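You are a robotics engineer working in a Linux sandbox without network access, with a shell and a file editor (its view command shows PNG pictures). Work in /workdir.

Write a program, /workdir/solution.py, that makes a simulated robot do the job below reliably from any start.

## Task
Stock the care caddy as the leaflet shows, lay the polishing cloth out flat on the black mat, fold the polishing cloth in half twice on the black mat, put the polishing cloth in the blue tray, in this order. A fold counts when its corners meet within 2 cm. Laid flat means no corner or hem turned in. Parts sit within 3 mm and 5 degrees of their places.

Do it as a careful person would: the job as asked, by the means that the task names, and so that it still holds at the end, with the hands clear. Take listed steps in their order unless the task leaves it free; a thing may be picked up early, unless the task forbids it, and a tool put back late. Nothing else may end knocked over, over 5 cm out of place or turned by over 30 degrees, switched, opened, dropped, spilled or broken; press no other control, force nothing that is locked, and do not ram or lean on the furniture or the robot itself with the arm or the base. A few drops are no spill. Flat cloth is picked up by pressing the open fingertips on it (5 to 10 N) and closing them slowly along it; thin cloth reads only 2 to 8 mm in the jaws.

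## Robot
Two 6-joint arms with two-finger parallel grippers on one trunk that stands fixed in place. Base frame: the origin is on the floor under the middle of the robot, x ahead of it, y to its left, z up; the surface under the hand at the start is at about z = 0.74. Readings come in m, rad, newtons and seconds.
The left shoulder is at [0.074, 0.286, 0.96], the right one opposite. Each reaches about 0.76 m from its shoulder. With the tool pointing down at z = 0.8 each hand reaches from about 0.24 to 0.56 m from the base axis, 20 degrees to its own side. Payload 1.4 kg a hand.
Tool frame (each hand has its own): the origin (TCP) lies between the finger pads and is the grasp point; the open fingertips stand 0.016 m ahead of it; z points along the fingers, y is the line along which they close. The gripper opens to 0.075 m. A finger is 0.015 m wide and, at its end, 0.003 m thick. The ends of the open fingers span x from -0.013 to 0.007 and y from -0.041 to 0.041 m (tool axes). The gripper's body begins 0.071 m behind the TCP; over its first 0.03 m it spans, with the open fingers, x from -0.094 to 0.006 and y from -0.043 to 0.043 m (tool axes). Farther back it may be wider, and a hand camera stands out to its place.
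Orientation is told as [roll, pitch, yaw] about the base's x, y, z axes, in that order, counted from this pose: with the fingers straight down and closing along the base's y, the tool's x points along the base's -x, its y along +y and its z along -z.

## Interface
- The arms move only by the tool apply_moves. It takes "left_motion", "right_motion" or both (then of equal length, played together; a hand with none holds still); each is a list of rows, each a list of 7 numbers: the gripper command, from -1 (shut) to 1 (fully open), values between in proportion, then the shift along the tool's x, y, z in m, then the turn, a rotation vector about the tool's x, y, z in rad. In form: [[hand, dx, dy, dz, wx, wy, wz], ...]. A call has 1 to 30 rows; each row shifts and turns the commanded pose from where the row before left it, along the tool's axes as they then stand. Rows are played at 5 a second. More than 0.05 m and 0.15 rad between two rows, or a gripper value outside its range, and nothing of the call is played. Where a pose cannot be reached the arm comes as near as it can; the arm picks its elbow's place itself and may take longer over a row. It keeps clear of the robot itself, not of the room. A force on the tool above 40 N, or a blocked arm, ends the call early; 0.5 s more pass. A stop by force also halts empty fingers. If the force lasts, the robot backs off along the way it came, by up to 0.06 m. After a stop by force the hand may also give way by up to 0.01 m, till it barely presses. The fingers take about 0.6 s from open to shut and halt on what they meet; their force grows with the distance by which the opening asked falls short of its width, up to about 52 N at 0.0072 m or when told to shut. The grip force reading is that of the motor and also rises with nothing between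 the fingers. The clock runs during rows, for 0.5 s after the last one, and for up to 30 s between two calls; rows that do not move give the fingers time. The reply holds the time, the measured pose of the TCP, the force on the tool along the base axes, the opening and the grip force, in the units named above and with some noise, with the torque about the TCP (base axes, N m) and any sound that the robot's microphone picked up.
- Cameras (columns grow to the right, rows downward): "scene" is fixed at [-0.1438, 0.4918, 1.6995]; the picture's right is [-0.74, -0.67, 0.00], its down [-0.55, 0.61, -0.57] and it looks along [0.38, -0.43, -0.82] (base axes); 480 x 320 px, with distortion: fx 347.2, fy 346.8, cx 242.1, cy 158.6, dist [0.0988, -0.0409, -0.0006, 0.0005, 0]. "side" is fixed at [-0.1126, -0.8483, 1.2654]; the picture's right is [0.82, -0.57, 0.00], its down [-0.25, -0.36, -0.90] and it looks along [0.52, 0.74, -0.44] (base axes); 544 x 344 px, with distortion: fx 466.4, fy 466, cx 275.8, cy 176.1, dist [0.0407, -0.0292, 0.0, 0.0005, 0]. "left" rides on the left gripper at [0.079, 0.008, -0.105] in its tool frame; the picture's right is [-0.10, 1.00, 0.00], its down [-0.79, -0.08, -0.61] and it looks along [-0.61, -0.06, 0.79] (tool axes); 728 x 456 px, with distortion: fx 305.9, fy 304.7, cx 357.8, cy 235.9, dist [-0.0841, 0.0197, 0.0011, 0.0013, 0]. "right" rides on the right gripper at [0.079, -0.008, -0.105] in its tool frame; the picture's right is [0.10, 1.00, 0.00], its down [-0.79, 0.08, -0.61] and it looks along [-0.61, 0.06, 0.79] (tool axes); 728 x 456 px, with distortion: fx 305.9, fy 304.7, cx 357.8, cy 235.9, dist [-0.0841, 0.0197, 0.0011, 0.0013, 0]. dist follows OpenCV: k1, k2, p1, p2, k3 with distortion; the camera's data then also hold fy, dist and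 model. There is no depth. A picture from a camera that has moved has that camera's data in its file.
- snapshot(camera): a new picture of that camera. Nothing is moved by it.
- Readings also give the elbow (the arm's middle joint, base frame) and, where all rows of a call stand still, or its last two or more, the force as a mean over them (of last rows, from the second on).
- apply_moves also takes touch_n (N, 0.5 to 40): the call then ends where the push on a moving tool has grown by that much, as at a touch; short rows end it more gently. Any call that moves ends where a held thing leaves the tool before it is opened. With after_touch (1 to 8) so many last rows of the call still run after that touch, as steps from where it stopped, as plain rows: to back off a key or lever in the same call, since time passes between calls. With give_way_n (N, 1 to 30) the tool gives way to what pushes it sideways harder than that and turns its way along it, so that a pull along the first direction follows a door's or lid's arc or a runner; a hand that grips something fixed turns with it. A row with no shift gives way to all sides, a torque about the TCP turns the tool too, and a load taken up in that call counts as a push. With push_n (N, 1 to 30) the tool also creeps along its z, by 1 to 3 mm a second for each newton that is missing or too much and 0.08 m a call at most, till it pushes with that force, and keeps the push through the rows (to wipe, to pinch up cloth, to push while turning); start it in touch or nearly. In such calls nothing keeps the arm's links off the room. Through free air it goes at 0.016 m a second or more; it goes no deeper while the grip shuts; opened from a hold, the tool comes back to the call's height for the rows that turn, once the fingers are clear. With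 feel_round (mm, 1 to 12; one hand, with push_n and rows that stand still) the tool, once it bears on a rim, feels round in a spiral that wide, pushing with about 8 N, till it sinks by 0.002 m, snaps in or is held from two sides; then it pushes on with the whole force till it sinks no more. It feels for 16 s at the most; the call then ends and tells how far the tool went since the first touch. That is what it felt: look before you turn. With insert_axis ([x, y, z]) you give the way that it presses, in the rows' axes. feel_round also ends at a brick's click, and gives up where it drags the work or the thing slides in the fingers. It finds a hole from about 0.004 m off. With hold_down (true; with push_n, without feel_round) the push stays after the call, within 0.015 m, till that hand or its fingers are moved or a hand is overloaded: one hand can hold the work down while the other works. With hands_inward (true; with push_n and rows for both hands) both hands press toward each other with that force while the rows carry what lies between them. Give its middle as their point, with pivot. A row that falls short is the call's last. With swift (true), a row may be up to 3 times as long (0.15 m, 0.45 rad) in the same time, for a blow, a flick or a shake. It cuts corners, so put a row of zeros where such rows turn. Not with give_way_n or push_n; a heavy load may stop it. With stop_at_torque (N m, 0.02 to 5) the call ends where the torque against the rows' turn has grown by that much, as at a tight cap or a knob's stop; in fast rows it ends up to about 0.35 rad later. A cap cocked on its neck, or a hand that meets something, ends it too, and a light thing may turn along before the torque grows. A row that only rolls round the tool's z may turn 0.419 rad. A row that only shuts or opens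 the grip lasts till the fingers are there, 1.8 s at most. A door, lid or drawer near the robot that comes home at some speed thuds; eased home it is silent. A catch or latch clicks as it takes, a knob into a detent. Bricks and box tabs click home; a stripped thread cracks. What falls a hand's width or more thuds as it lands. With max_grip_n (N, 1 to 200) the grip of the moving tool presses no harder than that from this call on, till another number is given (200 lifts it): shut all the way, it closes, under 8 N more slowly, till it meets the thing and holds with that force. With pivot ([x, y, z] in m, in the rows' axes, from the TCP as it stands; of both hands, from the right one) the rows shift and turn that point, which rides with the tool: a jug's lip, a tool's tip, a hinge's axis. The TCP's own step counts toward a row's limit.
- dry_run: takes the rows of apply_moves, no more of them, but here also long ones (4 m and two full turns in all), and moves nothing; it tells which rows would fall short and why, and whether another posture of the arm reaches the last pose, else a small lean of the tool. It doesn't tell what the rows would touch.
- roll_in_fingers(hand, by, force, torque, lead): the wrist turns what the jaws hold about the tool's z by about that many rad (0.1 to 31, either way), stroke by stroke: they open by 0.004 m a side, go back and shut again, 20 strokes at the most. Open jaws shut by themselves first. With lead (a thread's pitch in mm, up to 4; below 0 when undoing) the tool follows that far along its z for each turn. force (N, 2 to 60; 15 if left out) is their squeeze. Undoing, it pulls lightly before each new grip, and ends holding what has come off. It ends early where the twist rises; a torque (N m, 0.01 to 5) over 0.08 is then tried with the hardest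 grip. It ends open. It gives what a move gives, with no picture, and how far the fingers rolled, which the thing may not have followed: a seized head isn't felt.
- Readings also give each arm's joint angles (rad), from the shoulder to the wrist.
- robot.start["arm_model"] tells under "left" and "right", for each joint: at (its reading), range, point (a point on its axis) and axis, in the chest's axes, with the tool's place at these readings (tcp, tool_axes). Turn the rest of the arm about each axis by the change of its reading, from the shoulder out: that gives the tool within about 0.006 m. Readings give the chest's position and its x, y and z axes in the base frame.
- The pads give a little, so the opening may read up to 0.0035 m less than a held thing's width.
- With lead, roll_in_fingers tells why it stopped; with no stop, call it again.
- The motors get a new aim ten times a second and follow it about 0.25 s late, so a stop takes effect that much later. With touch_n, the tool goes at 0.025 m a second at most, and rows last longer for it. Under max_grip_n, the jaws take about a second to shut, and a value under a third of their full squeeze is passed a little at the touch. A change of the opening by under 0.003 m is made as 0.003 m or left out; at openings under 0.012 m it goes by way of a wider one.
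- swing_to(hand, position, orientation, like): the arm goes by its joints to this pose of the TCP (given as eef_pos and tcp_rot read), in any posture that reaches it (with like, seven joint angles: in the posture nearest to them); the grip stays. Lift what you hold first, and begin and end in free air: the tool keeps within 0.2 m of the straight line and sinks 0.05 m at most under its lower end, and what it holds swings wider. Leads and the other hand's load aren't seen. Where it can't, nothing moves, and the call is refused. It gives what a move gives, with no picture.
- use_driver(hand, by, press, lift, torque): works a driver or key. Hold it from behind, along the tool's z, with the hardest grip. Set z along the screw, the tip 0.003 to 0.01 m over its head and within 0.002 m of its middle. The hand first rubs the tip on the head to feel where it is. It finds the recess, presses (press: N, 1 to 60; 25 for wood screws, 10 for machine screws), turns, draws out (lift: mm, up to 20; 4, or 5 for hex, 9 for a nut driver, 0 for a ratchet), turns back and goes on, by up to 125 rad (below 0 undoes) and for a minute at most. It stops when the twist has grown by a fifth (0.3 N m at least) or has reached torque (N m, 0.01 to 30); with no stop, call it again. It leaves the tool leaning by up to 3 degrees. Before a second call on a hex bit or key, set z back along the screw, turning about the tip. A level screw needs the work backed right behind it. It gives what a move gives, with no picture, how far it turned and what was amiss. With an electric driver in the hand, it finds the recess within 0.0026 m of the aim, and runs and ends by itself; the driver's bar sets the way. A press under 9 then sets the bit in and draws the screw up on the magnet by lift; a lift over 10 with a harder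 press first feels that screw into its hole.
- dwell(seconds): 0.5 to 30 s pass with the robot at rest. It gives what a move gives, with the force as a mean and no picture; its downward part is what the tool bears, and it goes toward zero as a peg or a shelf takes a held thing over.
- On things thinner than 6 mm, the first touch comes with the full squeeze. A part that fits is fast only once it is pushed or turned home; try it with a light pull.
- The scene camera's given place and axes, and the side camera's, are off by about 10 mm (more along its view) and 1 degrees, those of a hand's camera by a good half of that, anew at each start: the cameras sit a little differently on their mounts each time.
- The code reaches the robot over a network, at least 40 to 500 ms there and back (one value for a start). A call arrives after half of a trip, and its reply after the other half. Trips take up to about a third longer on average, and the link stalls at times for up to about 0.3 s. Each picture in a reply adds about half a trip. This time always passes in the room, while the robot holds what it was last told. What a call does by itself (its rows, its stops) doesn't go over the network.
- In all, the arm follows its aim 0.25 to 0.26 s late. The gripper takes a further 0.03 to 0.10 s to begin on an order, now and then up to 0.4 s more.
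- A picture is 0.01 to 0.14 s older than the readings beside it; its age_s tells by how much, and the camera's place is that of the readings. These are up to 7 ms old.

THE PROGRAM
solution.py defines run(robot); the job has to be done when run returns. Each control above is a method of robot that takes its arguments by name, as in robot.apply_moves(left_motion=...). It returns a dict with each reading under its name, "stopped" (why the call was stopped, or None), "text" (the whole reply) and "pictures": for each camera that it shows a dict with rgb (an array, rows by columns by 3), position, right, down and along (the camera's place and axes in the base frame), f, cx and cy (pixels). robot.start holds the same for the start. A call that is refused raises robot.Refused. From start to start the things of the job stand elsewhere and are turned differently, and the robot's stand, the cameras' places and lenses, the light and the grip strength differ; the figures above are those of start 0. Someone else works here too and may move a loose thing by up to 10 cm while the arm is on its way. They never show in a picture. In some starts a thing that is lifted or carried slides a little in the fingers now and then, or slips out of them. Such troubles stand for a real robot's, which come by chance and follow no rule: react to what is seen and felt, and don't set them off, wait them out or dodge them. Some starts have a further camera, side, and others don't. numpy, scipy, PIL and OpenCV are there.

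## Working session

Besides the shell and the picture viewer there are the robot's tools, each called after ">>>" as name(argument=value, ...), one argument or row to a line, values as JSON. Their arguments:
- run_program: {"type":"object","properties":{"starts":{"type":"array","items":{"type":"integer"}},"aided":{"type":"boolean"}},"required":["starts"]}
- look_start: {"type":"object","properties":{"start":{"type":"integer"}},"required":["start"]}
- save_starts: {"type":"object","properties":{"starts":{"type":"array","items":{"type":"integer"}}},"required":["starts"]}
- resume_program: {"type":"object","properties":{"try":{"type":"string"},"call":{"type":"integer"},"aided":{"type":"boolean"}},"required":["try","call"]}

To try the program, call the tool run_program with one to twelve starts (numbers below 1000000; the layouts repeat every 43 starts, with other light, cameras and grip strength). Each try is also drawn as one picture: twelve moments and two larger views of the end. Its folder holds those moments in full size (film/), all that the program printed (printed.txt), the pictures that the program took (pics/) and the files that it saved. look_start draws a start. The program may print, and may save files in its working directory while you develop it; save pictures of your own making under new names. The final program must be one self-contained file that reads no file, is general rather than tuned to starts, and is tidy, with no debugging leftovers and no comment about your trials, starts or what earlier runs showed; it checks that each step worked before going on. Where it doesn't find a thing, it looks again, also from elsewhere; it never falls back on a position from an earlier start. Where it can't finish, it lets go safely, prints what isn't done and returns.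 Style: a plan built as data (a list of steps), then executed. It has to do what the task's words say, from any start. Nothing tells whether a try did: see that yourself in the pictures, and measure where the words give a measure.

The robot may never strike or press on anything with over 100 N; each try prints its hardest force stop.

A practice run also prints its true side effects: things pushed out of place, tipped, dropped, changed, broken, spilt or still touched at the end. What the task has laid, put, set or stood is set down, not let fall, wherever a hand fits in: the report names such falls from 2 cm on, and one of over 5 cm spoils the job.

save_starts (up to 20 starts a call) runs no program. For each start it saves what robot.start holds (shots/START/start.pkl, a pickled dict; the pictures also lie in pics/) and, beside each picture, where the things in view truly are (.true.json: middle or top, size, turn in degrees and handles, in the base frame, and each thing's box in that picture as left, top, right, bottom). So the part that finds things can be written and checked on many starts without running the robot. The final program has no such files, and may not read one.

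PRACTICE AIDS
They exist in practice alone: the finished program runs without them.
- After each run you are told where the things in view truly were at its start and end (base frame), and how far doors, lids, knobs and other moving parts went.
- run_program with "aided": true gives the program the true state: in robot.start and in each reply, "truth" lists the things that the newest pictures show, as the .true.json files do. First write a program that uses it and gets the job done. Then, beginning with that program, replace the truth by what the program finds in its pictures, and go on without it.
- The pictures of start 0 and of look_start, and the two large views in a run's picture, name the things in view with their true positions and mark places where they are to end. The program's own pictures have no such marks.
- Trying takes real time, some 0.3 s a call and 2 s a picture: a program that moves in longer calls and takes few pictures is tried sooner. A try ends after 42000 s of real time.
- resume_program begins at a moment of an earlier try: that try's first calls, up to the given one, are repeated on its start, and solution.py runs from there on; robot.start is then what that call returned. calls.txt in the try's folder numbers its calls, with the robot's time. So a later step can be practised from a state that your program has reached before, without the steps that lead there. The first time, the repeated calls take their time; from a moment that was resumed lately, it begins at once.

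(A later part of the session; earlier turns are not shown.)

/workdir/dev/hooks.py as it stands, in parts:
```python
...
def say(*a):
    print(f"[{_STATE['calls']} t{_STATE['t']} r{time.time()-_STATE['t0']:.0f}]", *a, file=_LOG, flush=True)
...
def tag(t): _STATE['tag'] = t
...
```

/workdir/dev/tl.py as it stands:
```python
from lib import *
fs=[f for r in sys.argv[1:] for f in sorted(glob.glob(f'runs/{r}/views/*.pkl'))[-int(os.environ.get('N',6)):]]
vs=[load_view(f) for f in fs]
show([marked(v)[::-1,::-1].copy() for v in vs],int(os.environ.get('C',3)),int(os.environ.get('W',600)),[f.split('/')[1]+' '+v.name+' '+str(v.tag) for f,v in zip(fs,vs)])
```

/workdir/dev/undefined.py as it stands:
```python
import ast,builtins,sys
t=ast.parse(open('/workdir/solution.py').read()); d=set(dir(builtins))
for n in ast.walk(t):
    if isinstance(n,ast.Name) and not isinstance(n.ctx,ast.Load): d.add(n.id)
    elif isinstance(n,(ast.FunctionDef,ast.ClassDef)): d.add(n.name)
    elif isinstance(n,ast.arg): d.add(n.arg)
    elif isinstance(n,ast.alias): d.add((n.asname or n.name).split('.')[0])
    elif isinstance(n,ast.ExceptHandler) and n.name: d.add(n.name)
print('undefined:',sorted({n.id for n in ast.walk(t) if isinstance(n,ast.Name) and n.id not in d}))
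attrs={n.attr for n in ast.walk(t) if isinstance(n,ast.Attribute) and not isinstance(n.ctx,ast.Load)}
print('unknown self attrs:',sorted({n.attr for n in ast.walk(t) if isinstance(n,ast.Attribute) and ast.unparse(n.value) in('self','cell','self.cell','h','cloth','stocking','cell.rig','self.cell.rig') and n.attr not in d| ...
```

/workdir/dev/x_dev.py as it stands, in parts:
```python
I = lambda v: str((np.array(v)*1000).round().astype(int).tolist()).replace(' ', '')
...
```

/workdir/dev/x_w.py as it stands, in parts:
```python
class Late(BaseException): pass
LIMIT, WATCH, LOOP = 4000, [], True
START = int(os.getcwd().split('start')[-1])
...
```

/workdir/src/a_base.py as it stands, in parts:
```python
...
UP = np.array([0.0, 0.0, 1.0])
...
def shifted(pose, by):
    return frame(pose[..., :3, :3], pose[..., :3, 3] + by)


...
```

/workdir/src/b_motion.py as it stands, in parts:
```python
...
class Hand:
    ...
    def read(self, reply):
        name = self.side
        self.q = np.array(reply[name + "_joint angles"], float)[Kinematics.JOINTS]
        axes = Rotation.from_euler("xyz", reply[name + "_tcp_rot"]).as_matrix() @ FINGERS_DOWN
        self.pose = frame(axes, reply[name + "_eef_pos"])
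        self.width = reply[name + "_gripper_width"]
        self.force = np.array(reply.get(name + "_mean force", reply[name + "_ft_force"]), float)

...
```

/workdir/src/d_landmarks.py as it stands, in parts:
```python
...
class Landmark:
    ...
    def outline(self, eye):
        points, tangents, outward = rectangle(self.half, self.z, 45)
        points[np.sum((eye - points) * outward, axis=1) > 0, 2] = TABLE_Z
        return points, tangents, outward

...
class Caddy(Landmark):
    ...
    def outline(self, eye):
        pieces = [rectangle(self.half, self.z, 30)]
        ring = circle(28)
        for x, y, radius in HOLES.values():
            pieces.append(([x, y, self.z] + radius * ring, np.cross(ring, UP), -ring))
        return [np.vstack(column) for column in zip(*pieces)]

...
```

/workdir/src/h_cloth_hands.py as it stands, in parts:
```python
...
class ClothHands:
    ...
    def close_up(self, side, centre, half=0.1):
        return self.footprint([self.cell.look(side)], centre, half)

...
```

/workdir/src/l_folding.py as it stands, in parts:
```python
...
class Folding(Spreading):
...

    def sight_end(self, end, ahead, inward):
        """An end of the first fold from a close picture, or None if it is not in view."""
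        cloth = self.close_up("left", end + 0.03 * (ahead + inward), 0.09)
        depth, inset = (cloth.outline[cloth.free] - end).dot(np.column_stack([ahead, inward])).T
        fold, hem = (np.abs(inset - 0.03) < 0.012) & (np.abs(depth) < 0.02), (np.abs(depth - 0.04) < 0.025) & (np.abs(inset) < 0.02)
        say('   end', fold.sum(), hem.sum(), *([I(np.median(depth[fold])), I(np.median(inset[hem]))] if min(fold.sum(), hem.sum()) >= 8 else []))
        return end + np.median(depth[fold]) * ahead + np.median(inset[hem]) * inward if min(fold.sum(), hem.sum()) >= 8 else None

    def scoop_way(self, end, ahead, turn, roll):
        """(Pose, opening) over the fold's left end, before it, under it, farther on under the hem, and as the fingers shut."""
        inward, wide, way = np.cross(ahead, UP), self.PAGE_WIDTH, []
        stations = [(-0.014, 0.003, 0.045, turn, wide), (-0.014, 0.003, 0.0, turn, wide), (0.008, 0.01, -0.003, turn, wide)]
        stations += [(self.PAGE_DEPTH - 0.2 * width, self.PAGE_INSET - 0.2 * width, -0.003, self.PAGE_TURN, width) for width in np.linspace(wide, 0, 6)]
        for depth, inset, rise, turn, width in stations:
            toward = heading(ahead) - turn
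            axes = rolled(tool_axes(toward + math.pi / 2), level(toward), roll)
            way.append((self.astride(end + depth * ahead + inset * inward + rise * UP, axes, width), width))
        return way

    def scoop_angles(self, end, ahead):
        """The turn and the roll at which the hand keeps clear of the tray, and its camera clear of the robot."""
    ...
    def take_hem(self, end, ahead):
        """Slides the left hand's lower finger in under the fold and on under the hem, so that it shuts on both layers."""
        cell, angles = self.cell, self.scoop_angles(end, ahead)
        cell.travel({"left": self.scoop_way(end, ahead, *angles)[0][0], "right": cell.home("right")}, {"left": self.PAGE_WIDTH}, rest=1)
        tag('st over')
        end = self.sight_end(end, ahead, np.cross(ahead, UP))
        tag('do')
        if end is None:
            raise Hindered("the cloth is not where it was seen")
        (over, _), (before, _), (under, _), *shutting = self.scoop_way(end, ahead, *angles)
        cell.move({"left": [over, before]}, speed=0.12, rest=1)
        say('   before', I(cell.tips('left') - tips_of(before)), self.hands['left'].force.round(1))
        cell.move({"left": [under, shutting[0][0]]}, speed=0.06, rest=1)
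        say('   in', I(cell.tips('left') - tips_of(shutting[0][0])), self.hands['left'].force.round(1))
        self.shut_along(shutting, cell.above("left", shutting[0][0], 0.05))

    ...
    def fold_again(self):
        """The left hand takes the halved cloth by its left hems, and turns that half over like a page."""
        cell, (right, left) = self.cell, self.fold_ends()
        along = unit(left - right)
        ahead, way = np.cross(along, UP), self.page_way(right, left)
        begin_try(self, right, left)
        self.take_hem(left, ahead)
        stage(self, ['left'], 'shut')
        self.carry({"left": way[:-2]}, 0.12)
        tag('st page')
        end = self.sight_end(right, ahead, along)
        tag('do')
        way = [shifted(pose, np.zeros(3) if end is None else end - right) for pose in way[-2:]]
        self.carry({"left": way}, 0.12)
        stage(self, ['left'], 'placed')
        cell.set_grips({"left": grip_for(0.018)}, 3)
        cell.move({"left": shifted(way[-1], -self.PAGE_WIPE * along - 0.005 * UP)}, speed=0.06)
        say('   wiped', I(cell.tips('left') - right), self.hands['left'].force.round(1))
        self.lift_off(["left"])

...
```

```bash
cd /workdir; cat dev/x_dev.py; cat dev/hooks.py; cat dev/mk.sh; cat dev/strip.py
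```

```text
I = lambda v: str((np.array(v)*1000).round().astype(int).tolist()).replace(' ', '')
def corners(): return np.array(TR()['own_corners'])
def label(g):
    if not isinstance(g, Grasp) or not TR(): return g if not isinstance(g, Grasp) else '?'
    d = np.linalg.norm((corners() - g.tip)[:, :2], axis=1); return f"{np.argmin(d)}{'' if np.sort(d)[1] > 0.035 else '+'}" if d.min() < 0.022 else '-'
def short_trace(): return ' | '.join(l.strip()[-70:] for l in traceback.format_exc().splitlines() if ('File' in l and 'solution' in l) or 'Error' in l)[-500:]
def state(h, t):
    if h.quad is None: return
    k = corners(); D = np.linalg.norm(k[:, None]-k[None], axis=2); f, q = h.seen, h.quad; more = ''
    if f.area > 0.06 or t[0] != 'S':
        ids = [int(np.argmin(np.linalg.norm(k-p, axis=1))) for p in q.corners]
        more = f"sides {I(q.sides)} fill {q.fill:.3f} dent {I(q.dent)} yaw {math.degrees(q.yaw):.0f} "
        if t[0] == 'S': more += f"off {I((q.middle-h.best_place())[:2])} miss {I(q.missing)} blunt {I(q.blunt)} true {I([(k[i]-p)@w for i, p, w in zip(ids, q.corners, q.inwards)])} z {I(k[ids, 2]-0.744)}"
        else: more += f"box {I(q.box)} mat {int(h.on_mat())} " + (f"at {I(k - np.r_[k.mean(0)[:2], MAT_Z])} MAX {D.max()*1000:.0f} xy {np.linalg.norm((k[:, None]-k[None])[..., :2], axis=2).max()*1000:.0f}" if D.max() < 0.12 else "MEET " + str({f'{i}{j}': int(D[i, j]*1000) for i in range(4) for j in range(i) if D[i, j] < 0.12}).replace(' ', '').replace("'", '') + f" z {I(k[:, 2] - MAT_Z)} xy {I((k - q.middle)[:, :2])}")
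        if t[0] == 'T': more += f" tray {I(np.abs(h.in_tray_axes(f.outline)).max(0))} mid {I(h.in_tray_axes(f.middle))} top {TR()['top_z']}"
    say('STATE', t, f"open {TR()['lies_open']} area {f.area:.4f}", more); checkpoint(h.cell, h)
def checkpoint(c, h=None):
    os.makedirs('ck', exist_ok=True)
    st = {k: v for k, v in c.rig.robot.start.items() if k != 'pictures'}
    if not os.path.exists('ck/start.pkl'): pickle.dump(dict(st, pictures={s: c.rig.robot.start['pictures'][s] for s in SIDES}), open('ck/start.pkl', 'wb'))
    more = dict(things={n: (type(t).__name__, t.__dict__) for n, t in c.room.things.items()}, tray=c.tray.place, caddy=c.caddy.place)
    if h is not None and hasattr(h, 'mem'): more['h'] = dict(mem=h.mem); more['quad'] = {k: v for k, v in h.quad.__dict__.items() if isinstance(v, (np.ndarray, float, int, list))}
    k = _STATE['stocking']; more['loose'] = [p.name for p in k.loose]; more['poses'] = {p.name: v for p, v in k.poses.items()}
    pickle.dump(dict(hands={s: {k: v for k, v in h.__dict__.items() if k != 'arm'} for s, h in c.hands.items()}, errors={s: a.errors for s, a in c.arms.items()},
                     sightings=pickle.dumps([]), mat=c.mat.place, truth=dict(_STATE['truth']), calls=_STATE['calls'], **more), open(f"ck/{_STATE['calls']}.pkl", 'wb'))
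def parts_by_truth(c):
    for p in PARTS:
        if TR(p.name): c.room.things[p.name] = p.post(standing(at_height(TR(p.name)['centre'], TR(p.name)['foot_top_z'][0])))
_KINDS = {'lay the': 'S', 'find the polishing': 'S', 'fold the polishing cloth in half again': 'G', 'fold the': 'F', 'put the': 'T'}
def kind(step): return next((v for k, v in _KINDS.items() if step.name.startswith(k)), None)
def begin(step):
    _STATE['n'] = _STATE.get('n', -1) + (kind(step) is not None); _STATE['label'] = f"{kind(step)}{_STATE['n']}" if kind(step) else ''
    tag(('over ' if step.name.startswith('find the pol') else 'do ') + _STATE['label'] if kind(step) else 'survey' if step.name.startswith('find') else 'stock')
def tag(t): _STATE['tag'] = 'over ' + _STATE['label'] if t == 'over' else t
def after(step):
    if kind(step) and TR(): state(_STATE['cloth'], _STATE['label'])
    elif not kind(step) and _STATE['cell'].caddy is not None: checkpoint(_STATE['cell'])
_WORDS = next((l.split()[1:] for l in open('/workdir/dev/resume.txt') if l.strip() and l.split()[0] == os.path.basename(os.getcwd())[:3]), [])
def first_step(plan):
    c, h, k = _STATE['cell'], plan[6].actions[0][1].__self__, plan[1].put_down.__self__; _STATE.update(cloth=h, stocking=k)
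    if _WORDS == ['cloth']:
        tag('survey'); c.survey(); parts_by_truth(c); return 6
    if not _WORDS: return 0
    d = pickle.load(open(f'/workdir/runs/{_WORDS[0]}/ck/{_WORDS[1]}.pkl', 'rb'))
    for s in SIDES: 'probe' in _WORDS[2] or c.hands[s].__dict__.update(d['hands'][s]); c.arms[s].errors = d['errors'][s]
    c.mat, c.tray, c.caddy = Mat(d['mat']), Tray(d['tray']), Caddy(d['caddy']); _STATE['truth'] = d['truth']; _STATE['calls'] = d['calls']
    for n, (cls, x) in d['things'].items(): t = globals()[cls].__new__(globals()[cls]); t.__dict__.update(x); c.room.things[n] = t
    h.__dict__.update(d.get('h', {}))
    if 'quad' in d: h.quad = Quad.__new__(Quad); h.quad.__dict__.update(d['quad'])
    if 'loose' in d: k.loose = [p for p in PARTS if p.name in d['loose']]; k.poses = {p: d['poses'][p.name] for p in PARTS if p.name in d['poses']}
    def look(t='S'): _STATE['label'] = t + 'r'; tag('over'); h.find_in_tray() if t == 'T' else h.find(); state(h, t + 'r'); tag('do')
    def upto(n): del plan[n:]
    for n in ' '.join(_WORDS[2:]).split(';'):
        try: result = eval(n, dict(globals(), c=c, h=h, k=k, look=look, plan=plan, upto=upto))
        except Exception: say('ERROR', short_trace()); result = None; break
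    return result if type(result) is int else len(plan)
def probe(h, places):
    c = h.cell; x, y, _ = h.middle
    c.travel({side: c.stance(side, [max(x - 0.06, 0.27), y + hand.sign * 0.21, 1.06], -hand.sign * 0.9) for side, hand in h.hands.items()}, dict.fromkeys(SIDES, OPEN_WIDTH), rest=1)
    class Done(Exception): pass
    def stop(poses, *a): raise Done(str({s: (round(math.degrees(heading(p[:3, 1]))) - 90, round(math.degrees(math.acos(-p[2, 2])))) for s, p in poses.items()}))
    h.hover = stop
    for dx, dy, yaw in places:
        q = h.quad = Quad.__new__(Quad); q.yaw = math.radians(yaw); q.middle = h.best_place() + [dx, dy, 0.003]
        q.corners = q.middle + 0.2 * level(q.yaw + np.radians([-135, -45, 45, 135]))
        try: h.fold_once()
        except Done as e: say('ok', dx, dy, yaw, e)
        except Hindered as e: say('no', dx, dy, yaw)
STOPS, BESIDE, SHRINK, SHORT, WATCH, DEEP, ROLL, MODE = [], 0.024, 0.012, 0.047, True, 0.022, 0.35, 'D'
def nearest_truth(p):
    if not TR(): return ''
    d = p - corners(); return [I(x) for x in d[np.argsort(np.linalg.norm(d, axis=1))[:2]]]
SPARE, XE = 0.0, 0.325
AT = 0.052
def span(h):
    if not TR(): return np.zeros(2)
    k = corners(); o = np.argsort(k[:, 1]); pairs = [(a, b) for a in sorted(o[:2]) for b in o[2:] if (a - b) % 2]
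    return np.array([apart(k[a], k[b]) for a, b in pairs][:2])
STRIP, INSIDE, NEAR, SLACK, RUN, FARLEAN, NEARLEAN = 0.012, 0.005, 0.011, 0.002, 0.18, 14, 0.22
HIGH, LAST, LEANS, INSET, UNDER, STROKE, BACK, WIPE = 1.0, 125, 0.9, 0.024, 0.032, 1.0, 0.016, (0.038, 0.055)
def stage(h, sides, name):
    if not TR() or not WATCH or (WATCH is not True and name not in WATCH): return
    t = _STATE.get('tag'); tag('st ' + name); [h.cell.look(s) for s in sides[:1]]; tag(t); k = corners(); o = np.mean([h.cell.tips(s) for s in sides], axis=0)
    say('   ST', name, *[f'{i}:' + I(k[i] - at_height(o, MAT_Z)) for i in range(4)], 'z', I(o[2] - MAT_Z), 'w', I([h.hands[s].width*10 for s in sides]), 'top', I(TR()['top_z'] - MAT_Z), 'F', h.hands[sides[0]].force.round(0))
def knob(**k):
    for n, v in k.items(): setattr(Folding, n, v) if hasattr(Folding, n) else globals().update({n: v})
def pressed(h, pose, ahead):
    c = h.cell; _STATE['span'] = span(h)
    if TR() and WATCH: tag('st pressed'); say('   inside', I(10 * h.edge_beyond(apply(c.pose('left'), h.HEEL), ahead)), 'F', h.hands['left'].force.round(1), 'tilt', I(c.pose('left')[2, 1] - pose[2, 1])); tag('do'); _STATE['span'] = span(h)
_run = run
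def run(robot):
    robot = Spy(robot)
    if len(_WORDS) > 1: robot.start = pickle.load(open(f'/workdir/runs/{_WORDS[0]}/ck/start.pkl', 'rb'))
    try: _run(robot)
    except Exception: say('CRASH', short_trace())
    say('END')
def part_truth(part):
    t = TR(part.name)
    return [I((np.array(t['centre']) - TR('care caddy')['centre'])[:2] - HOLES[part.name][:2]), t['foot_top_z'], t['tilt']] if t else []

# ---------------- development hooks ----------------
import pickle, time, os, sys, traceback
np.set_printoptions(precision=3, suppress=True, linewidth=200)
_LOG = open('log.txt', 'w')
_STATE = dict(calls=0, truth={}, t0=time.time(), shots=0, t=0, label='G', was='')
def say(*a):
    print(f"[{_STATE['calls']} t{_STATE['t']} r{time.time()-_STATE['t0']:.0f}]", *a, file=_LOG, flush=True)
def TR(name='polishing cloth'):
    return _STATE['truth'].get(name)
class Spy:
    def __init__(self, robot):
        self._r = robot; self.start = robot.start; self.Refused = robot.Refused
        _STATE['truth'].update({t['name']: t for t in robot.start.get('truth', [])})
    def __getattr__(self, name):
        f = getattr(self._r, name)
        def call(**kw):
            r = f(**kw); _STATE['calls'] += 1; _STATE['t'] = r.get('t', _STATE['t'])
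            _STATE['truth'].update({t['name']: t for t in r.get('truth', [])})
            odd = {k: v for k, v in r.items() if k not in ('text', 'truth', 'pictures', 't', 'taken') and not k.startswith(('left_', 'right_', 'chest')) and 'joints allow' not in k and k != 'stops so far' and v is not None}
            if odd and name != 'dry_run': say('   note', name, {k: v for k, v in kw.items() if 'motion' not in k}, str(odd)[:330])
            if name == 'dry_run' and 'short' in r['text']: print(_STATE['calls'], 'DRY', {k: v for k, v in odd.items()}, file=_CALLS, flush=True)
            return r
        return call
    def __getstate__(self): return dict(start=self.start)
    def __setstate__(self, d): self.__dict__.update(d); self._r = None
_look = Cell.look
def _spy_look(self, side, *a, **k):
    v = _look(self, side, *a, **k); _STATE['shots'] += 1
    os.makedirs('views', exist_ok=True)
    v.name = f"{_STATE['calls']:03d}_{side}"
    d = {k: x for k, x in v.__dict__.items() if k not in ('images', 'hidden', 'rgb')}
    d['png'] = cv2.imencode('.png', v.rgb)[1]; d['hid'] = np.packbits(v.hidden); d['truth'] = dict(_STATE['truth']); d['tag'] = _STATE.get('tag')
    d['tools'] = {s: self.pose(s) for s in SIDES}; d['widths'] = {s: self.hands[s].width for s in SIDES}; d['mat'] = None if self.mat is None else self.mat.place
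    pickle.dump(d, open(f'views/{v.name}.pkl', 'wb'))
    return v
Cell.look = _spy_look
def tag(t): _STATE['tag'] = t
_CALLS = open('calls.log', 'w')
_take = Rig.take
def _spy_take(self, reply):
    r = _take(self, reply); c = _STATE.get('cell')
    if c: print(_STATE['calls'], _STATE['t'], sys._getframe(2).f_code.co_name, *[f"{s[0]} tips {((c.tips(s) - MAT_Z*UP)*1000).round().astype(int).tolist()} aim {((h.aim - h.pose)[:3, 3]*1000).round().astype(int).tolist()} F {h.force.round(1).tolist()} w {h.width*1000:.1f} tilt {c.pose(s)[2, 1]*1000:.0f} |".replace(', ', ',') for s, h in self.hands.items()], file=_CALLS, flush=True)
    return r
Rig.take = _spy_take
_cell = Cell.__init__
def _spy_cell(self, robot): _cell(self, robot); _STATE['cell'] = self
Cell.__init__ = _spy_cell
#!/bin/bash
cd /workdir; cat src/*.py "$@" > solution.py; python3 -m py_compile solution.py && wc -l solution.py; python3 dev/undefined.py; date
import re,glob,sys
text=''.join(open(f).read() for f in sorted(glob.glob('/workdir/src/*.py')))
text=re.sub(r"(?m)^ *(say|tag|stage|pressed|begin|begin_try|after|checkpoint)\(.*\n","",text).replace("first_step(plan)","0")
open(sys.argv[1] if len(sys.argv)>1 else '/workdir/solution.py','w').write(text)
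```

```bash
cd /workdir; sed -i 's/LIMIT, WATCH, LOOP = 4000, \[\], True/LIMIT, WATCH, LOOP = 4000, [], False/' dev/x_w.py; echo "177 168_start248 111 look();h.fold_once();look('F');h.fold_again();look('G')" >> dev/resume.txt; dev/mk.sh dev/hooks.py dev/x_dev.py dev/x_w.py; ls runs | tail -3
```

```text
3049 solution.py
undefined: []
unknown self attrs: ['HEEL', '__dict__', 'edge_beyond', 'mem']
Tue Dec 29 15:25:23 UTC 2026
174_start248
175_start248
176_start248
```

>>> resume_program(
  try="168_start248",
  call=111,
  aided=true,
)

```text
start 248: the program ran to its end; ended at 230 s after 43 calls; force stops 0; side effects: none; picture: runs/177_start248/film.png
truly, at the start (base frame, m): floor oil bottle middle [0.376, -0.426, 0.79], turned -166.0 degrees; beeswax jar middle [0.276, -0.441, 0.76], turned 175.0 degrees; felt buffer middle [0.195, -0.436, 0.764], turned -21.0 degrees; light stain pot middle [0.315, -0.267, 0.763], turned 128.0 degrees; dark stain pot middle [0.219, -0.336, 0.763], turned 97.0 degrees; polishing cloth middle [0.537, 0.375, 0.76], its own corners [[0.484, 0.345, 0.741], [0.537, 0.248, 0.741], [0.473, 0.335, 0.766], [0.591, 0.465, 0.741]], 22% lying open; black mat top [0.353, 0.03, 0.744], turned -90.0 degrees; tray top [0.315, 0.39, 0.744], turned -88.0 degrees; care caddy middle [0.423, -0.295, 0.753], turned -90.0 degrees; leaflet middle [0.662, -0.139, 0.873], turned -91.0 degrees; blue tray middle [0.315, 0.39, 0.75], turned -88.0 degrees
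truly, at the end (base frame, m): floor oil bottle middle [0.376, -0.426, 0.79], turned -166.0 degrees; beeswax jar middle [0.276, -0.441, 0.76], turned 175.0 degrees; felt buffer middle [0.195, -0.436, 0.764], turned -21.0 degrees; light stain pot middle [0.315, -0.267, 0.763], turned 128.0 degrees; dark stain pot middle [0.219, -0.336, 0.763], turned 97.0 degrees; polishing cloth middle [0.421, -0.064, 0.749], its own corners [[0.494, -0.127, 0.76], [0.488, -0.123, 0.745], [0.489, -0.129, 0.749], [0.491, -0.134, 0.754]], 27% lying open; black mat top [0.353, 0.03, 0.744], turned -90.0 degrees; tray top [0.315, 0.39, 0.744], turned -88.0 degrees; care caddy middle [0.423, -0.295, 0.753], turned -90.0 degrees; blue tray middle [0.315, 0.39, 0.75], turned -88.0 degrees; leaflet middle [0.662, -0.139, 0.873], turned -91.0 degrees
```

```bash
cd /workdir; cat runs/177_start248/log.txt | cut -c1-330
```

```text
[114 t164.6 r12] STATE Sr open 0.99 area 0.0793 sides [280,283,279,282] fill 0.966 dent 7 yaw -1 off [-3,-1] miss [3,1,0,4] blunt [4,1,2,4] true [0,8,-2,-13] z [1,6,3,10]
[128 t183.6 r151] HEM l W 38 F 13.1 w 2.2 in [14,20] tails [-141,107] slid [1,0] tilt -1
[128 t183.6 r151] HEM r W 38 F 8.2 w 2.2 in [20,14] tails [-130,121] slid [-2,-1] tilt -11
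[137 t198.7 r250] STATE Fr open 0.51 area 0.0422 sides [144,286,146,292] fill 0.973 dent 2 yaw 0 box [148,293] mat 1 MEET {21:7,30:8} z [1,2,8,8] xy [[47,160],[64,-124],[67,-128],[50,156]]
[137 t198.7 r251]    VERDICT Fr ruffle 7 1
[137 t198.7 r251]    lean -1
[137 t198.7 r251]    scoop 76 56
[139 t203.5 r261]    end 24 23 5 1
[140 t205.0 r265]    before [3,-1,2] [-0.6  0.4  0.5]
[141 t207.6 r281]    in [-1,0,4] [0.1 0.3 1.4]
[143 t210.2 r297]    shut [5,-1,6] [-0.9  0.4  2.1] w 32
[144 t210.2 r299]    PAGE shut top [[9,-5,0],[8,-5,0]] bottom [[-2,-1,0],[-1,-2,-1]] tips [97,-20,5] F [-0.9  0.4  2.1]
[146 t215.7 r340]    end 0 39
[148 t217.3 r355]    PAGE placed top [[-4,7,36],[-7,-5,19]] bottom [[-1,-2,-1],[-3,-2,1]] tips [87,26,23] F [ 0.  -0.6  1.2]
[150 t224.6 r401]    wiped [88,-11,19] [-2.1  3.7  0.7]
[154 t229.6 r420]    PAGE done top [[5,-1,15],[-1,-12,2]] bottom [[-1,-1,-1],[-3,-3,-3]]
[154 t229.6 r420] STATE Gr open 0.27 area 0.0219 sides [161,141,147,143] fill 0.953 dent 3 yaw 2 box [160,144] mat 1 at [[3,1,16],[-3,5,1],[-2,-1,5],[0,-6,10]] MAX 17 xy 11
[154 t229.6 r421]    VERDICT Gr ruffle 19 0
[154 t229.6 r421] END
```

```bash
cd /workdir; N=8 ./py dev/tl.py '177_*'
```

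```text
(no output)
```

View /workdir/view/a.png

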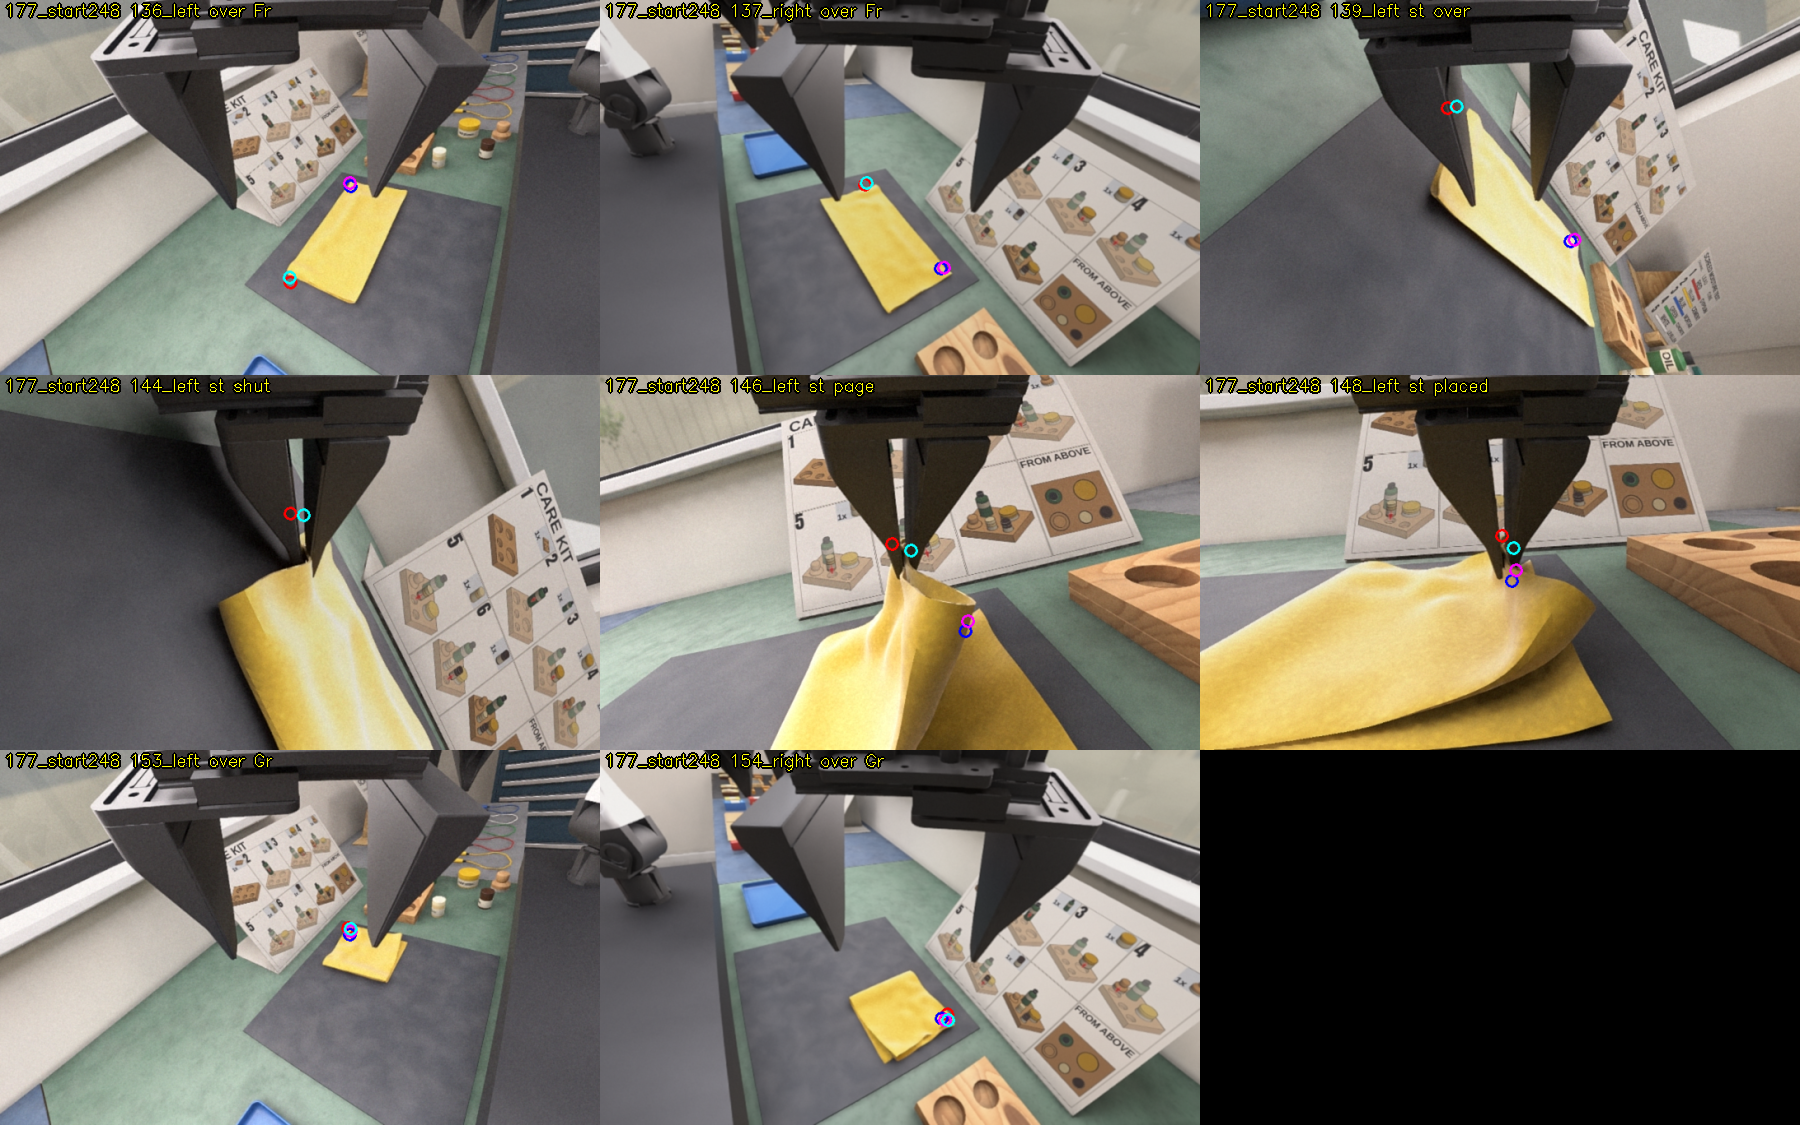

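```bash
cd /workdir; python3 - <<'E'
p='src/l_folding.py'; s=open(p).read()
a=s.index('    def sight_end('); b=s.index('    def scoop_way(')
s=s[:a]+'''    def sight_end(self, end, ahead, inward):
        """How far ahead the first fold and how far inward the hem lie from this end, in a close picture; NaN if out of view."""
        cloth = self.close_up("left", end + 0.03 * (ahead + inward), 0.09)
        depth, inset = (cloth.outline[cloth.free] - end).dot(np.column_stack([ahead, inward])).T
        fold, hem = depth[(np.abs(inset - 0.03) < 0.012) & (np.abs(depth) < 0.02)], inset[(np.abs(depth - 0.04) < 0.025) & (np.abs(inset) < 0.02)]
        say('   end', len(fold), len(hem), [I(np.median(x)) for x in (fold, hem) if len(x) >= 8])
        return [np.median(edge) if len(edge) >= 8 else np.nan for edge in (fold, hem)]

'''+s[b:]
s=s.replace('''        cell, angles = self.cell, self.scoop_angles(end, ahead)
''','''        cell, inward, angles = self.cell, np.cross(ahead, UP), self.scoop_angles(end, ahead)
''')
s=s.replace('''        end = self.sight_end(end, ahead, np.cross(ahead, UP))
        tag('do')
        if end is None:
''','''        end = end + np.dot(self.sight_end(end, ahead, inward), [ahead, inward])
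        tag('do')
        if np.isnan(end).any():
''')
s=s.replace('''        end = self.sight_end(right, ahead, along)
        tag('do')
        way = [shifted(pose, np.zeros(3) if end is None else end - right) for pose in way[-2:]]
''','''        _, inset = np.nan_to_num(self.sight_end(right, ahead, along))
        tag('do')
        way = [shifted(pose, inset * along) for pose in way[-2:]]
''')
open(p,'w').write(s)
E
sed -i 's/LIMIT, WATCH, LOOP = 4000, \[\], False/LIMIT, WATCH, LOOP = 3700, [], True/' dev/x_w.py; echo "178 cloth" >> dev/resume.txt; dev/mk.sh dev/hooks.py dev/x_dev.py dev/x_w.py; grep -n "sight_end" -A3 src/l_folding.py | head -40; cat src/k_spreading.py | sed -n 1,60p >/dev/null
```

```text
3049 solution.py
undefined: []
unknown self attrs: ['HEEL', '__dict__', 'edge_beyond', 'mem']
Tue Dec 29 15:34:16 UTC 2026
131:    def sight_end(self, end, ahead, inward):
132-        """How far ahead the first fold and how far inward the hem lie from this end, in a close picture; NaN if out of view."""
133-        cloth = self.close_up("left", end + 0.03 * (ahead + inward), 0.09)
134-        depth, inset = (cloth.outline[cloth.free] - end).dot(np.column_stack([ahead, inward])).T
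--
164:        end = end + np.dot(self.sight_end(end, ahead, inward), [ahead, inward])
165-        tag('do')
166-        if np.isnan(end).any():
167-            raise Hindered("the cloth is not where it was seen")
--
211:        _, inset = np.nan_to_num(self.sight_end(right, ahead, along))
212-        tag('do')
213-        way = [shifted(pose, inset * along) for pose in way[-2:]]
214-        self.carry({"left": way}, 0.12)
```

```bash
cd /workdir; cat src/k_spreading.py
```

```text
class Spreading(ClothHands):
    """Laying the cloth out flat: hanging it up and laying it down till it is open, then seeing to its corners."""

    SIDE_LENGTH, HANG = 0.283, 0.265
    CORNER_HANDS = ("right", "right", "left", "left")

    def __init__(self, cell):
        super().__init__(cell)
        self.luck = np.random.default_rng(0)
        self.spent, self.tried, self.areas, self.passed = [], [], [], set()
        self.folded = False

    def best_place(self):
        """Where on the mat the middle of the open cloth is easiest to reach."""
        return np.clip([0.42, 0.0, MAT_Z], self.middle - [0.028, 0.02, 0], self.middle + [0.028, 0.02, 0])

    def doubtful(self, quad):
        """The corners that may be turned in."""
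        return [i for i in np.argsort(-quad.blunt) if quad.missing[i] > 0.018 or i not in self.passed and max(quad.blunt[i], 0.6 * quad.missing[i]) > 0.0055]

    def is_flat(self):
        quad = self.quad
        return (self.seen.area > 0.078 and self.on_mat() and not self.doubtful(quad) and quad.sides.min() > 0.274 and quad.dent < 0.009
                and abs(quad.yaw) < 0.25 and apart(quad.middle, self.best_place()) < 0.05)

    def grasp(self, tip):
        return Grasp(self.on_ground(tip.point + self.DEPTH * tip.inward), tip.inward, tip.point)

    def aim(self, side, tip):
        """How far a close picture shows a tip of the cloth from where it was seen."""
        cloth = self.close_up(side, tip)
        off = min((cloth.outline - tip) * [1, 1, 0], key=np.linalg.norm, default=UP)
        if np.linalg.norm(off) > 0.04:
            raise Hindered("the cloth is not where it was seen")
        offs = [(near.point - tip) * [1, 1, 0] for near in cloth.tips() if apart(near.point, tip + off) < 0.025]
        return min(offs, key=np.linalg.norm, default=off * (np.linalg.norm(off) > 0.012))

    def take(self, team):
        """Pinches with each hand, and again with one that missed; a narrow pinch takes fewer of a folded cloth's layers."""
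        tries = [(0.0, 0.038)] * self.folded + [(0.0, self.WIDTH), (0.008, self.WIDTH)]
        self.folded = False
        self.hover({track.side: track.poses[0] for track in team}, tries[0][1])
        for attempt, (deeper, width) in enumerate(tries):
            if attempt:
                self.cell.move({track.side: self.cell.above(track.side, track.poses[0], 0.065) for track in team},
                               {track.side: grip_for(width) for track in team}, rest=2)
            held = self.pinch({track.side: shifted(track.poses[0], self.aim(track.side, track.grasp.tip) + deeper * track.grasp.inward)
                               for track in team}, width)
            team = [track for track in team if track.side not in held]
            if not team:
                return
        raise Hindered("the cloth did not come up in the fingers")

    def stretch(self):
        """Draws the hands apart till the cloth is taut between them; returns their distance."""
        def spread():
            return apart(self.cell.tips("left"), self.cell.tips("right"))

        asked = spread()
        while asked < 0.44 and all(self.holds(side) for side in SIDES):
            stopped = self.cell.shift({side: [0, hand.sign * 0.012, 0] for side, hand in self.hands.items()}, speed=0.1)
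            asked += 0.024
            pull = (self.hands["right"].force[1] - self.hands["left"].force[1]) / 2
            if stopped or (asked - spread() > 0.015 and pull > 2.3) or asked - spread() > 0.035:
                return spread() - 0.006 - 0.002 * max(pull - 2, 0)
        return spread()

    @staticmethod
    def descent(start, end, hang):
        """Points from which a hanging cloth lands with its tail at start, and is drawn out and dragged on to end."""
        along, length = unit((end - start) * [1, 1, 0]), apart(start, end)
        profile = [(0.0, 1.08), (0.04, 0.92), (0.2, 0.76), (0.55, 0.5), (0.88, 0.25), (1.04, 0.13)]
        points = [at_height(start + min(run * hang, length - 0.03) * along, MAT_Z + rise * hang) for run, rise in profile]
        return points + [at_height(end - 0.008 * along, MAT_Z + 0.018), end]

    def laying(self, side, width, way):
        """One hand's stations as both lay down a cloth held this wide, away from the robot (way 1) or toward it."""
        end = self.best_place() + [0.125 * way, self.hands[side].sign * width / 2, 0.001]
        start = np.array([max(self.middle[0] - 0.26, 0.215) if way > 0 else self.middle[0] + 0.2, *end[1:]])
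        return [(point, 1.0) for point in self.descent(start, end, self.HANG)]

    def hanging_teams(self, pair, width):
        """Teams that take the cloth by a left and a right place, turn it square and lay it down as it trails."""
        edge, low = pair[0].point - pair[1].point, (pair[0].point + pair[1].point) / 2
        swing = wrap(math.pi / 2 - heading(edge))
        options = [self.options(side, grasp.point, heading(grasp.inward))[:9] for side, grasp in zip(SIDES, pair)]
        trailing = np.cross(unit(edge), self.seen.middle - low)[2]
        teams = []
        for way in (1, -1) if abs(swing) < 2.1 else ():
            tracks = {}
            for side, grasp, choices in zip(SIDES, pair, options):
                sign, laying = self.hands[side].sign, self.laying(side, width, way)
                top = np.array([min(laying[0][0][0], 0.55), self.best_place()[1], 1.07])
                stations = [(at_height(low + share * (top - low), low[2] + share ** 0.6 * (top[2] - low[2]))
                             + sign * (0.5 - 0.04 * share) * rot(share * swing * UP) @ edge, share) for share in (0.15, 0.4, 0.7, 1.0)]
                askew = wrap(heading(grasp.inward) - heading(-sign * edge))
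                tracks[side] = [self.track(side, grasp, option, stations + laying, swing + np.clip(askew, -1, 1) - askew) for option in choices]
            teams += [(cost + 0.3 * abs(swing) + np.clip(-60 * way * trailing, 0, 3), team) for cost, team in self.teams(tracks)]
        return teams

    def hang(self, first, second, width):
        """Takes the cloth up taut between both hands, and lays it down on the mat."""
        cell = self.cell
        team = self.pick([team for pair in ((first, second), (second, first)) for team in self.hanging_teams(pair, width) if team[0] < 3.5])
        yield
        self.take(team)
        self.carry({track.side: track.poses[1:5] for track in team}, 0.2)
        width, way = self.stretch(), np.sign(team[0].poses[-1][0, 3] - self.middle[0])
        poses = {track.side: self.along(track.side, self.laying(track.side, width, way), heading(track.poses[0][:3, 1]) - math.pi / 2 + track.turn, 0, 0)
                 for track in team}
        if None in poses.values() or not cell.can(poses, 0.0):
            poses = {track.side: track.poses[5:] for track in team}
        self.carry(poses, 0.15)
        self.spent = [cell.tips(side) for side in SIDES]
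        self.let_go({track.side: track.inward() for track in team})

    def drape(self, grasp, hang=0.37):
        """Hangs the cloth from one place and draws it out across the mat."""
        teams = []
        for side in SIDES:
            options, tracks = self.options(side, grasp.point, heading(grasp.inward))[:4], []
            for direction in np.radians([-90, -115, -70, 90, 115, 70]):
                along, turn = level(direction), wrap(direction + math.pi - heading(grasp.inward))
                end = self.middle + 0.004 * UP + 0.4 * hang * along + [np.clip(0.41 - self.middle[0], -0.05, 0.05), 0, 0]
                descent = self.descent(end - 1.2 * hang * along, end, hang)
                tail = np.array([at_height(point, MAT_Z + 0.01) for point in descent[:3]])
                snags = sum(thing.distance(tail).min() < 0.03 for thing in self.cell.room.things.values())
                stations = [(at_height(grasp.point + share * (descent[0] - grasp.point), grasp.point[2] + share ** 0.5 * hang), share)
                            for share in (0.1, 0.35, 0.65)] + [(point, 1.0) for point in descent]
                tracks += [self.track(side, grasp, (cost + (1.1 - part) * abs(turn) + snags + abs(along[0]) / 2, yaw, lean), stations, part * turn)
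                           for cost, yaw, lean in options for part in (1.0, 0.5)]
            teams += self.teams({side: tracks})
        track, = self.pick(teams)
        yield
        self.take([track])
        self.carry({track.side: track.poses[1:]}, 0.2)
        self.spent, self.areas = [], []
        self.let_go({track.side: track.inward()})

    def beside(self, tip):
        """A grasp some way along the longer straight edge that runs from a tip, or None if it has no such edge."""
        run, way = max((self.seen.straight_run(tip.index, way), way) for way in (-1, 1))
        index = tip.index + way * min(run - 12, 110)
        inward = np.cross(UP, unit(self.seen.at(index + 10) - self.seen.at(index - 10)))
        return Grasp(self.on_ground(self.seen.at(index) + 0.016 * inward), unit(inward + tip.inward), tip.point) if run > 70 else None

    def peelings(self):
        """Liftings that open a folded cloth by its own corners, which lie at its far edge."""
        quad, outline = self.quad, self.seen.outline
        right, left = [self.grasp(Tip(outline[np.argmin(outline @ quad.inwards[i])], quad.inwards[i], 0)) for i in (1, 2)]
        return [(8.0, self.drape, [right])] + [(20.0, self.hang, [left, right, 0.24])] * (apart(left.tip, right.tip) > 0.24)

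    def liftings(self):
        """Ways to take the cloth up and lay it down again, as (promise, action, its grasps)."""
        cloth = self.seen
        tips = cloth.tips()
        stuck = len(self.areas) > 3 and max(self.areas[-3:]) < min(max(self.areas[:-3]) + 0.003, 0.06)
        rim = [Tip(cloth.at(i), np.cross(UP, unit(cloth.at(i + 15) - cloth.at(i - 15))), i, 0.03) for i in range(0, len(cloth.outline), 90)]
        heaped = self.cell.ground(cloth.middle) < MAT_Z
        found = [((0.6 if stuck else 0.1) * tip.chance * (0.1 if heaped and tip.inward[0] < -0.1 else 1), self.drape, [self.grasp(tip)])
                 for tip in tips + rim]
        if self.folded:
            found += self.peelings()
        for first, second in () if heaped else itertools.combinations(tips, 2):
            length = apart(first.point, second.point)
            if 0.15 < length <= 0.31:
                found.append((cloth.hem_chance(first, second), self.hang, [self.grasp(first), self.grasp(second), 0.24]))
            for end, corner in ((first, second), (second, first)) if length > 0.29 and cloth.area < 0.06 else ():
                if self.beside(corner):
                    found.append((0.4 * corner.chance, self.hang, [self.grasp(end), self.beside(corner), 0.3]))
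        return found

    def freshness(self, grasps):
        """Less than 1 for places at which the cloth was last held, or could not be taken."""
        used = [sum(apart(grasp.point, point) < 0.05 for point in self.spent) for grasp in grasps if isinstance(grasp, Grasp)]
        return 0.8 ** sum(used) * 0.3 ** min(used)

    def pull_corners(self, ends):
        """Presses each hand on a corner and draws it out; ends tells where each lies, its way inward and where it belongs."""
        def team_for(tips, inset=0.018):
            return self.pick(self.teams({side: self.strokes(side, at_height(tips[side] + inset * inward, MAT_Z), at_height(goal + inset * inward, MAT_Z))
                                         for side, (_, inward, goal) in ends.items()}), 0.0)

        self.hover({track.side: track.poses[0] for track in team_for({side: end[0] for side, end in ends.items()})}, 0.05, 0.08)
        self.slide(team_for({side: self.tip_in(self.close_up(side, tip), tip, -inward) for side, (tip, inward, _) in ends.items()}))

    def tauten(self, quad):
        """Draws out both diagonals, and with that moves the cloth toward its best place."""
        off = self.best_place() - quad.middle
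        middle, yaw = quad.middle + off * min(1.0, 0.04 / np.linalg.norm(off)), quad.yaw - np.clip(quad.yaw, -0.2, 0.2)
        outwards = level(yaw + np.radians([-135, -45, 45, 135]))
        goals, tips = middle + (self.SIDE_LENGTH / math.sqrt(2) + 0.006) * outwards, quad.corners
        for diagonal in sorted([(0, 2), (1, 3)], key=lambda pair: apart(*quad.corners[list(pair)])):
            self.pull_corners({self.CORNER_HANDS[i]: (tips[i], -outwards[i], goals[i]) for i in diagonal})
            tips = middle + (quad.corners - quad.middle) @ rot((quad.yaw - yaw) * UP)

    def inspect(self, side, corner, inward):
        """A corner's tip and how blunt it is, as seen from over the cloth, from where one that only stands up looks whole."""
        spot = corner + 0.075 * inward
        poses = [with_tips_at(spot, tool_axes(yaw, lean)) for _, yaw, lean in self.options(side, spot, heading(inward) + math.pi / 2) if level(yaw) @ inward < 0.3]
        track, = self.pick(self.teams({side: [Track(side, Grasp(spot, inward), 0.0, [pose]) for pose in poses]}), OPEN_WIDTH)
        self.hover({side: track.poses[0]}, OPEN_WIDTH, 0.075)
        cloth = self.close_up(side, corner)
        tip = self.tip_in(cloth, corner + 0.01 * inward, -inward, 0.05)
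        edge = cloth.outline[np.linalg.norm(cloth.outline - tip, axis=1) < 0.05]
        say('   blunt', round(1000 * cloth.bluntness(tip, inward), 1))
        return at_height(edge[(edge - tip) @ inward < 0.005].mean(axis=0), MAT_Z), cloth.bluntness(tip, inward)

    def skim(self, side, start, end, inward, rise):
        """Feels for the cloth at start, and passes the shut fingertips to end this high above it."""
        cell, hand = self.cell, self.hands[side]
        track, = self.pick(self.teams({side: self.strokes(side, start, end, heading(inward) + math.pi / 2)}), 0.0)
        self.hover({side: track.poses[0]}, 0.0, 0.035)
        self.touch({side: track.poses[0]}, 3.0)
        height = hand.pose[2, 3] + rise
        cell.shift({side: (rise + 0.003) * UP})
        for share in [0.0] + [1 / 7] * 7:
            cell.shift({side: share * (end - start) + 0.8 * (height - hand.pose[2, 3]) * UP}, speed=0.08)
        self.lift_off([side])

    def turn_out(self, quad, i):
        """Looks closely at a corner, and brushes it open if it is turned over."""
        side, corner, inward = self.CORNER_HANDS[i], at_height(quad.corners[i], MAT_Z), quad.inwards[i]
        for rise in (0.003, 0.0015, None):
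            tip, blunt = self.inspect(side, corner, inward)
            if blunt < 0.0065 and quad.missing[i] < 0.018 or blunt < 0.005:
                return self.passed.add(i)
            if rise:
                self.skim(side, tip + (max(blunt, quad.missing[i]) + 0.022) * inward, tip - (quad.missing[i] + 0.022) * inward, inward, rise)

    def scrape(self, quad, side):
        """Draws one side of the cloth out over the mat's edge and back, which strips out whatever is tucked under it."""
        ends = [i for i in range(4) if self.CORNER_HANDS[i] == side]
        out, hem = np.array([0.0, self.hands[side].sign, 0.0]), quad.corners[ends].mean(axis=0)
        tucked = np.clip(max(1.5 * quad.missing[ends].max(), self.SIDE_LENGTH - quad.sides[1::2].min()), 0.025, 0.06)
        run = MAT_HALF[1] - np.min((quad.corners[ends] - self.middle) @ out) + tucked + 0.012
        self.drag([side], hem - max(tucked + 0.025, run + (hem - self.middle) @ out - MAT_HALF[1] + 0.012) * out, run * out)
        self.drag([other_side(side)], 2 * quad.middle - hem + (run + 0.03) * out, -(run + (quad.middle - self.middle) @ out) * out)

    def remedies(self, quad):
        """What may be done for a nearly flat cloth without lifting it, best first."""
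        if self.seen.area < 0.062 or quad.fill < 0.86 or quad.missing.max() > 0.04 or abs(quad.yaw) > 0.4:
            return []
        turned = self.doubtful(quad)
        sides = sorted(SIDES, key=lambda side: -sum(quad.blunt[i] for i in range(4) if self.CORNER_HANDS[i] == side))
        narrow = quad.sides[1::2].min() < 0.268 and quad.size[0] > 0.265 or quad.dent > 0.009 and quad.sides.min() > 0.268
        hems = [(self.scrape, side) for side in sides if narrow]
        if self.seen.area < 0.072 or quad.sides.min() < 0.24:
            return hems
        corners = [(self.turn_out, i) for i in turned] + [(self.scrape, self.CORNER_HANDS[i]) for i in turned]
        first = corners + [(self.tauten,)] if quad.sides.min() > 0.265 else [(self.tauten,)] + corners
        return first + hems + first + [(self.turn_out, i) for i in turned if quad.blunt[i] < 0.01] * 2

    def dress(self):
        """Does the next of these that has not been tried since the cloth was laid; false if none is left."""
        remedies = self.remedies(self.quad)
        for place, remedy in enumerate(remedies):
            if self.tried.count(remedy) < remedies[:place + 1].count(remedy):
                self.tried.append(remedy)
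                say('  act', remedy[0].__name__, remedy[1:])
                remedy[0](self.quad, *remedy[1:])
                return True
        return False

    def lift(self):
        """Takes the cloth up and lays it down again, in the most promising way that the hands can go."""
        self.areas.append(self.seen.area)
        chosen = sorted(((promise * self.freshness(grasps) * self.luck.uniform(0.8, 1.2), action, grasps)
                         for promise, action, grasps in self.liftings()), key=lambda choice: -choice[0])
        for promise, action, grasps in chosen[:14]:
            moves = action(*grasps)
            try:
                next(moves)
            except Hindered:
                say('  no plan', action.__name__, round(promise, 2))
                continue
            say('  act', action.__name__, round(promise, 2), [label(g) for g in grasps])
            self.spent += [grasp.point for grasp in grasps[:2]]
            self.tried, self.passed = [], set()
            return next(moves, None)
        raise Trouble("the polishing cloth lies where the hands cannot take it")

    def spread(self):
        if not self.dress():
            self.lift()
```

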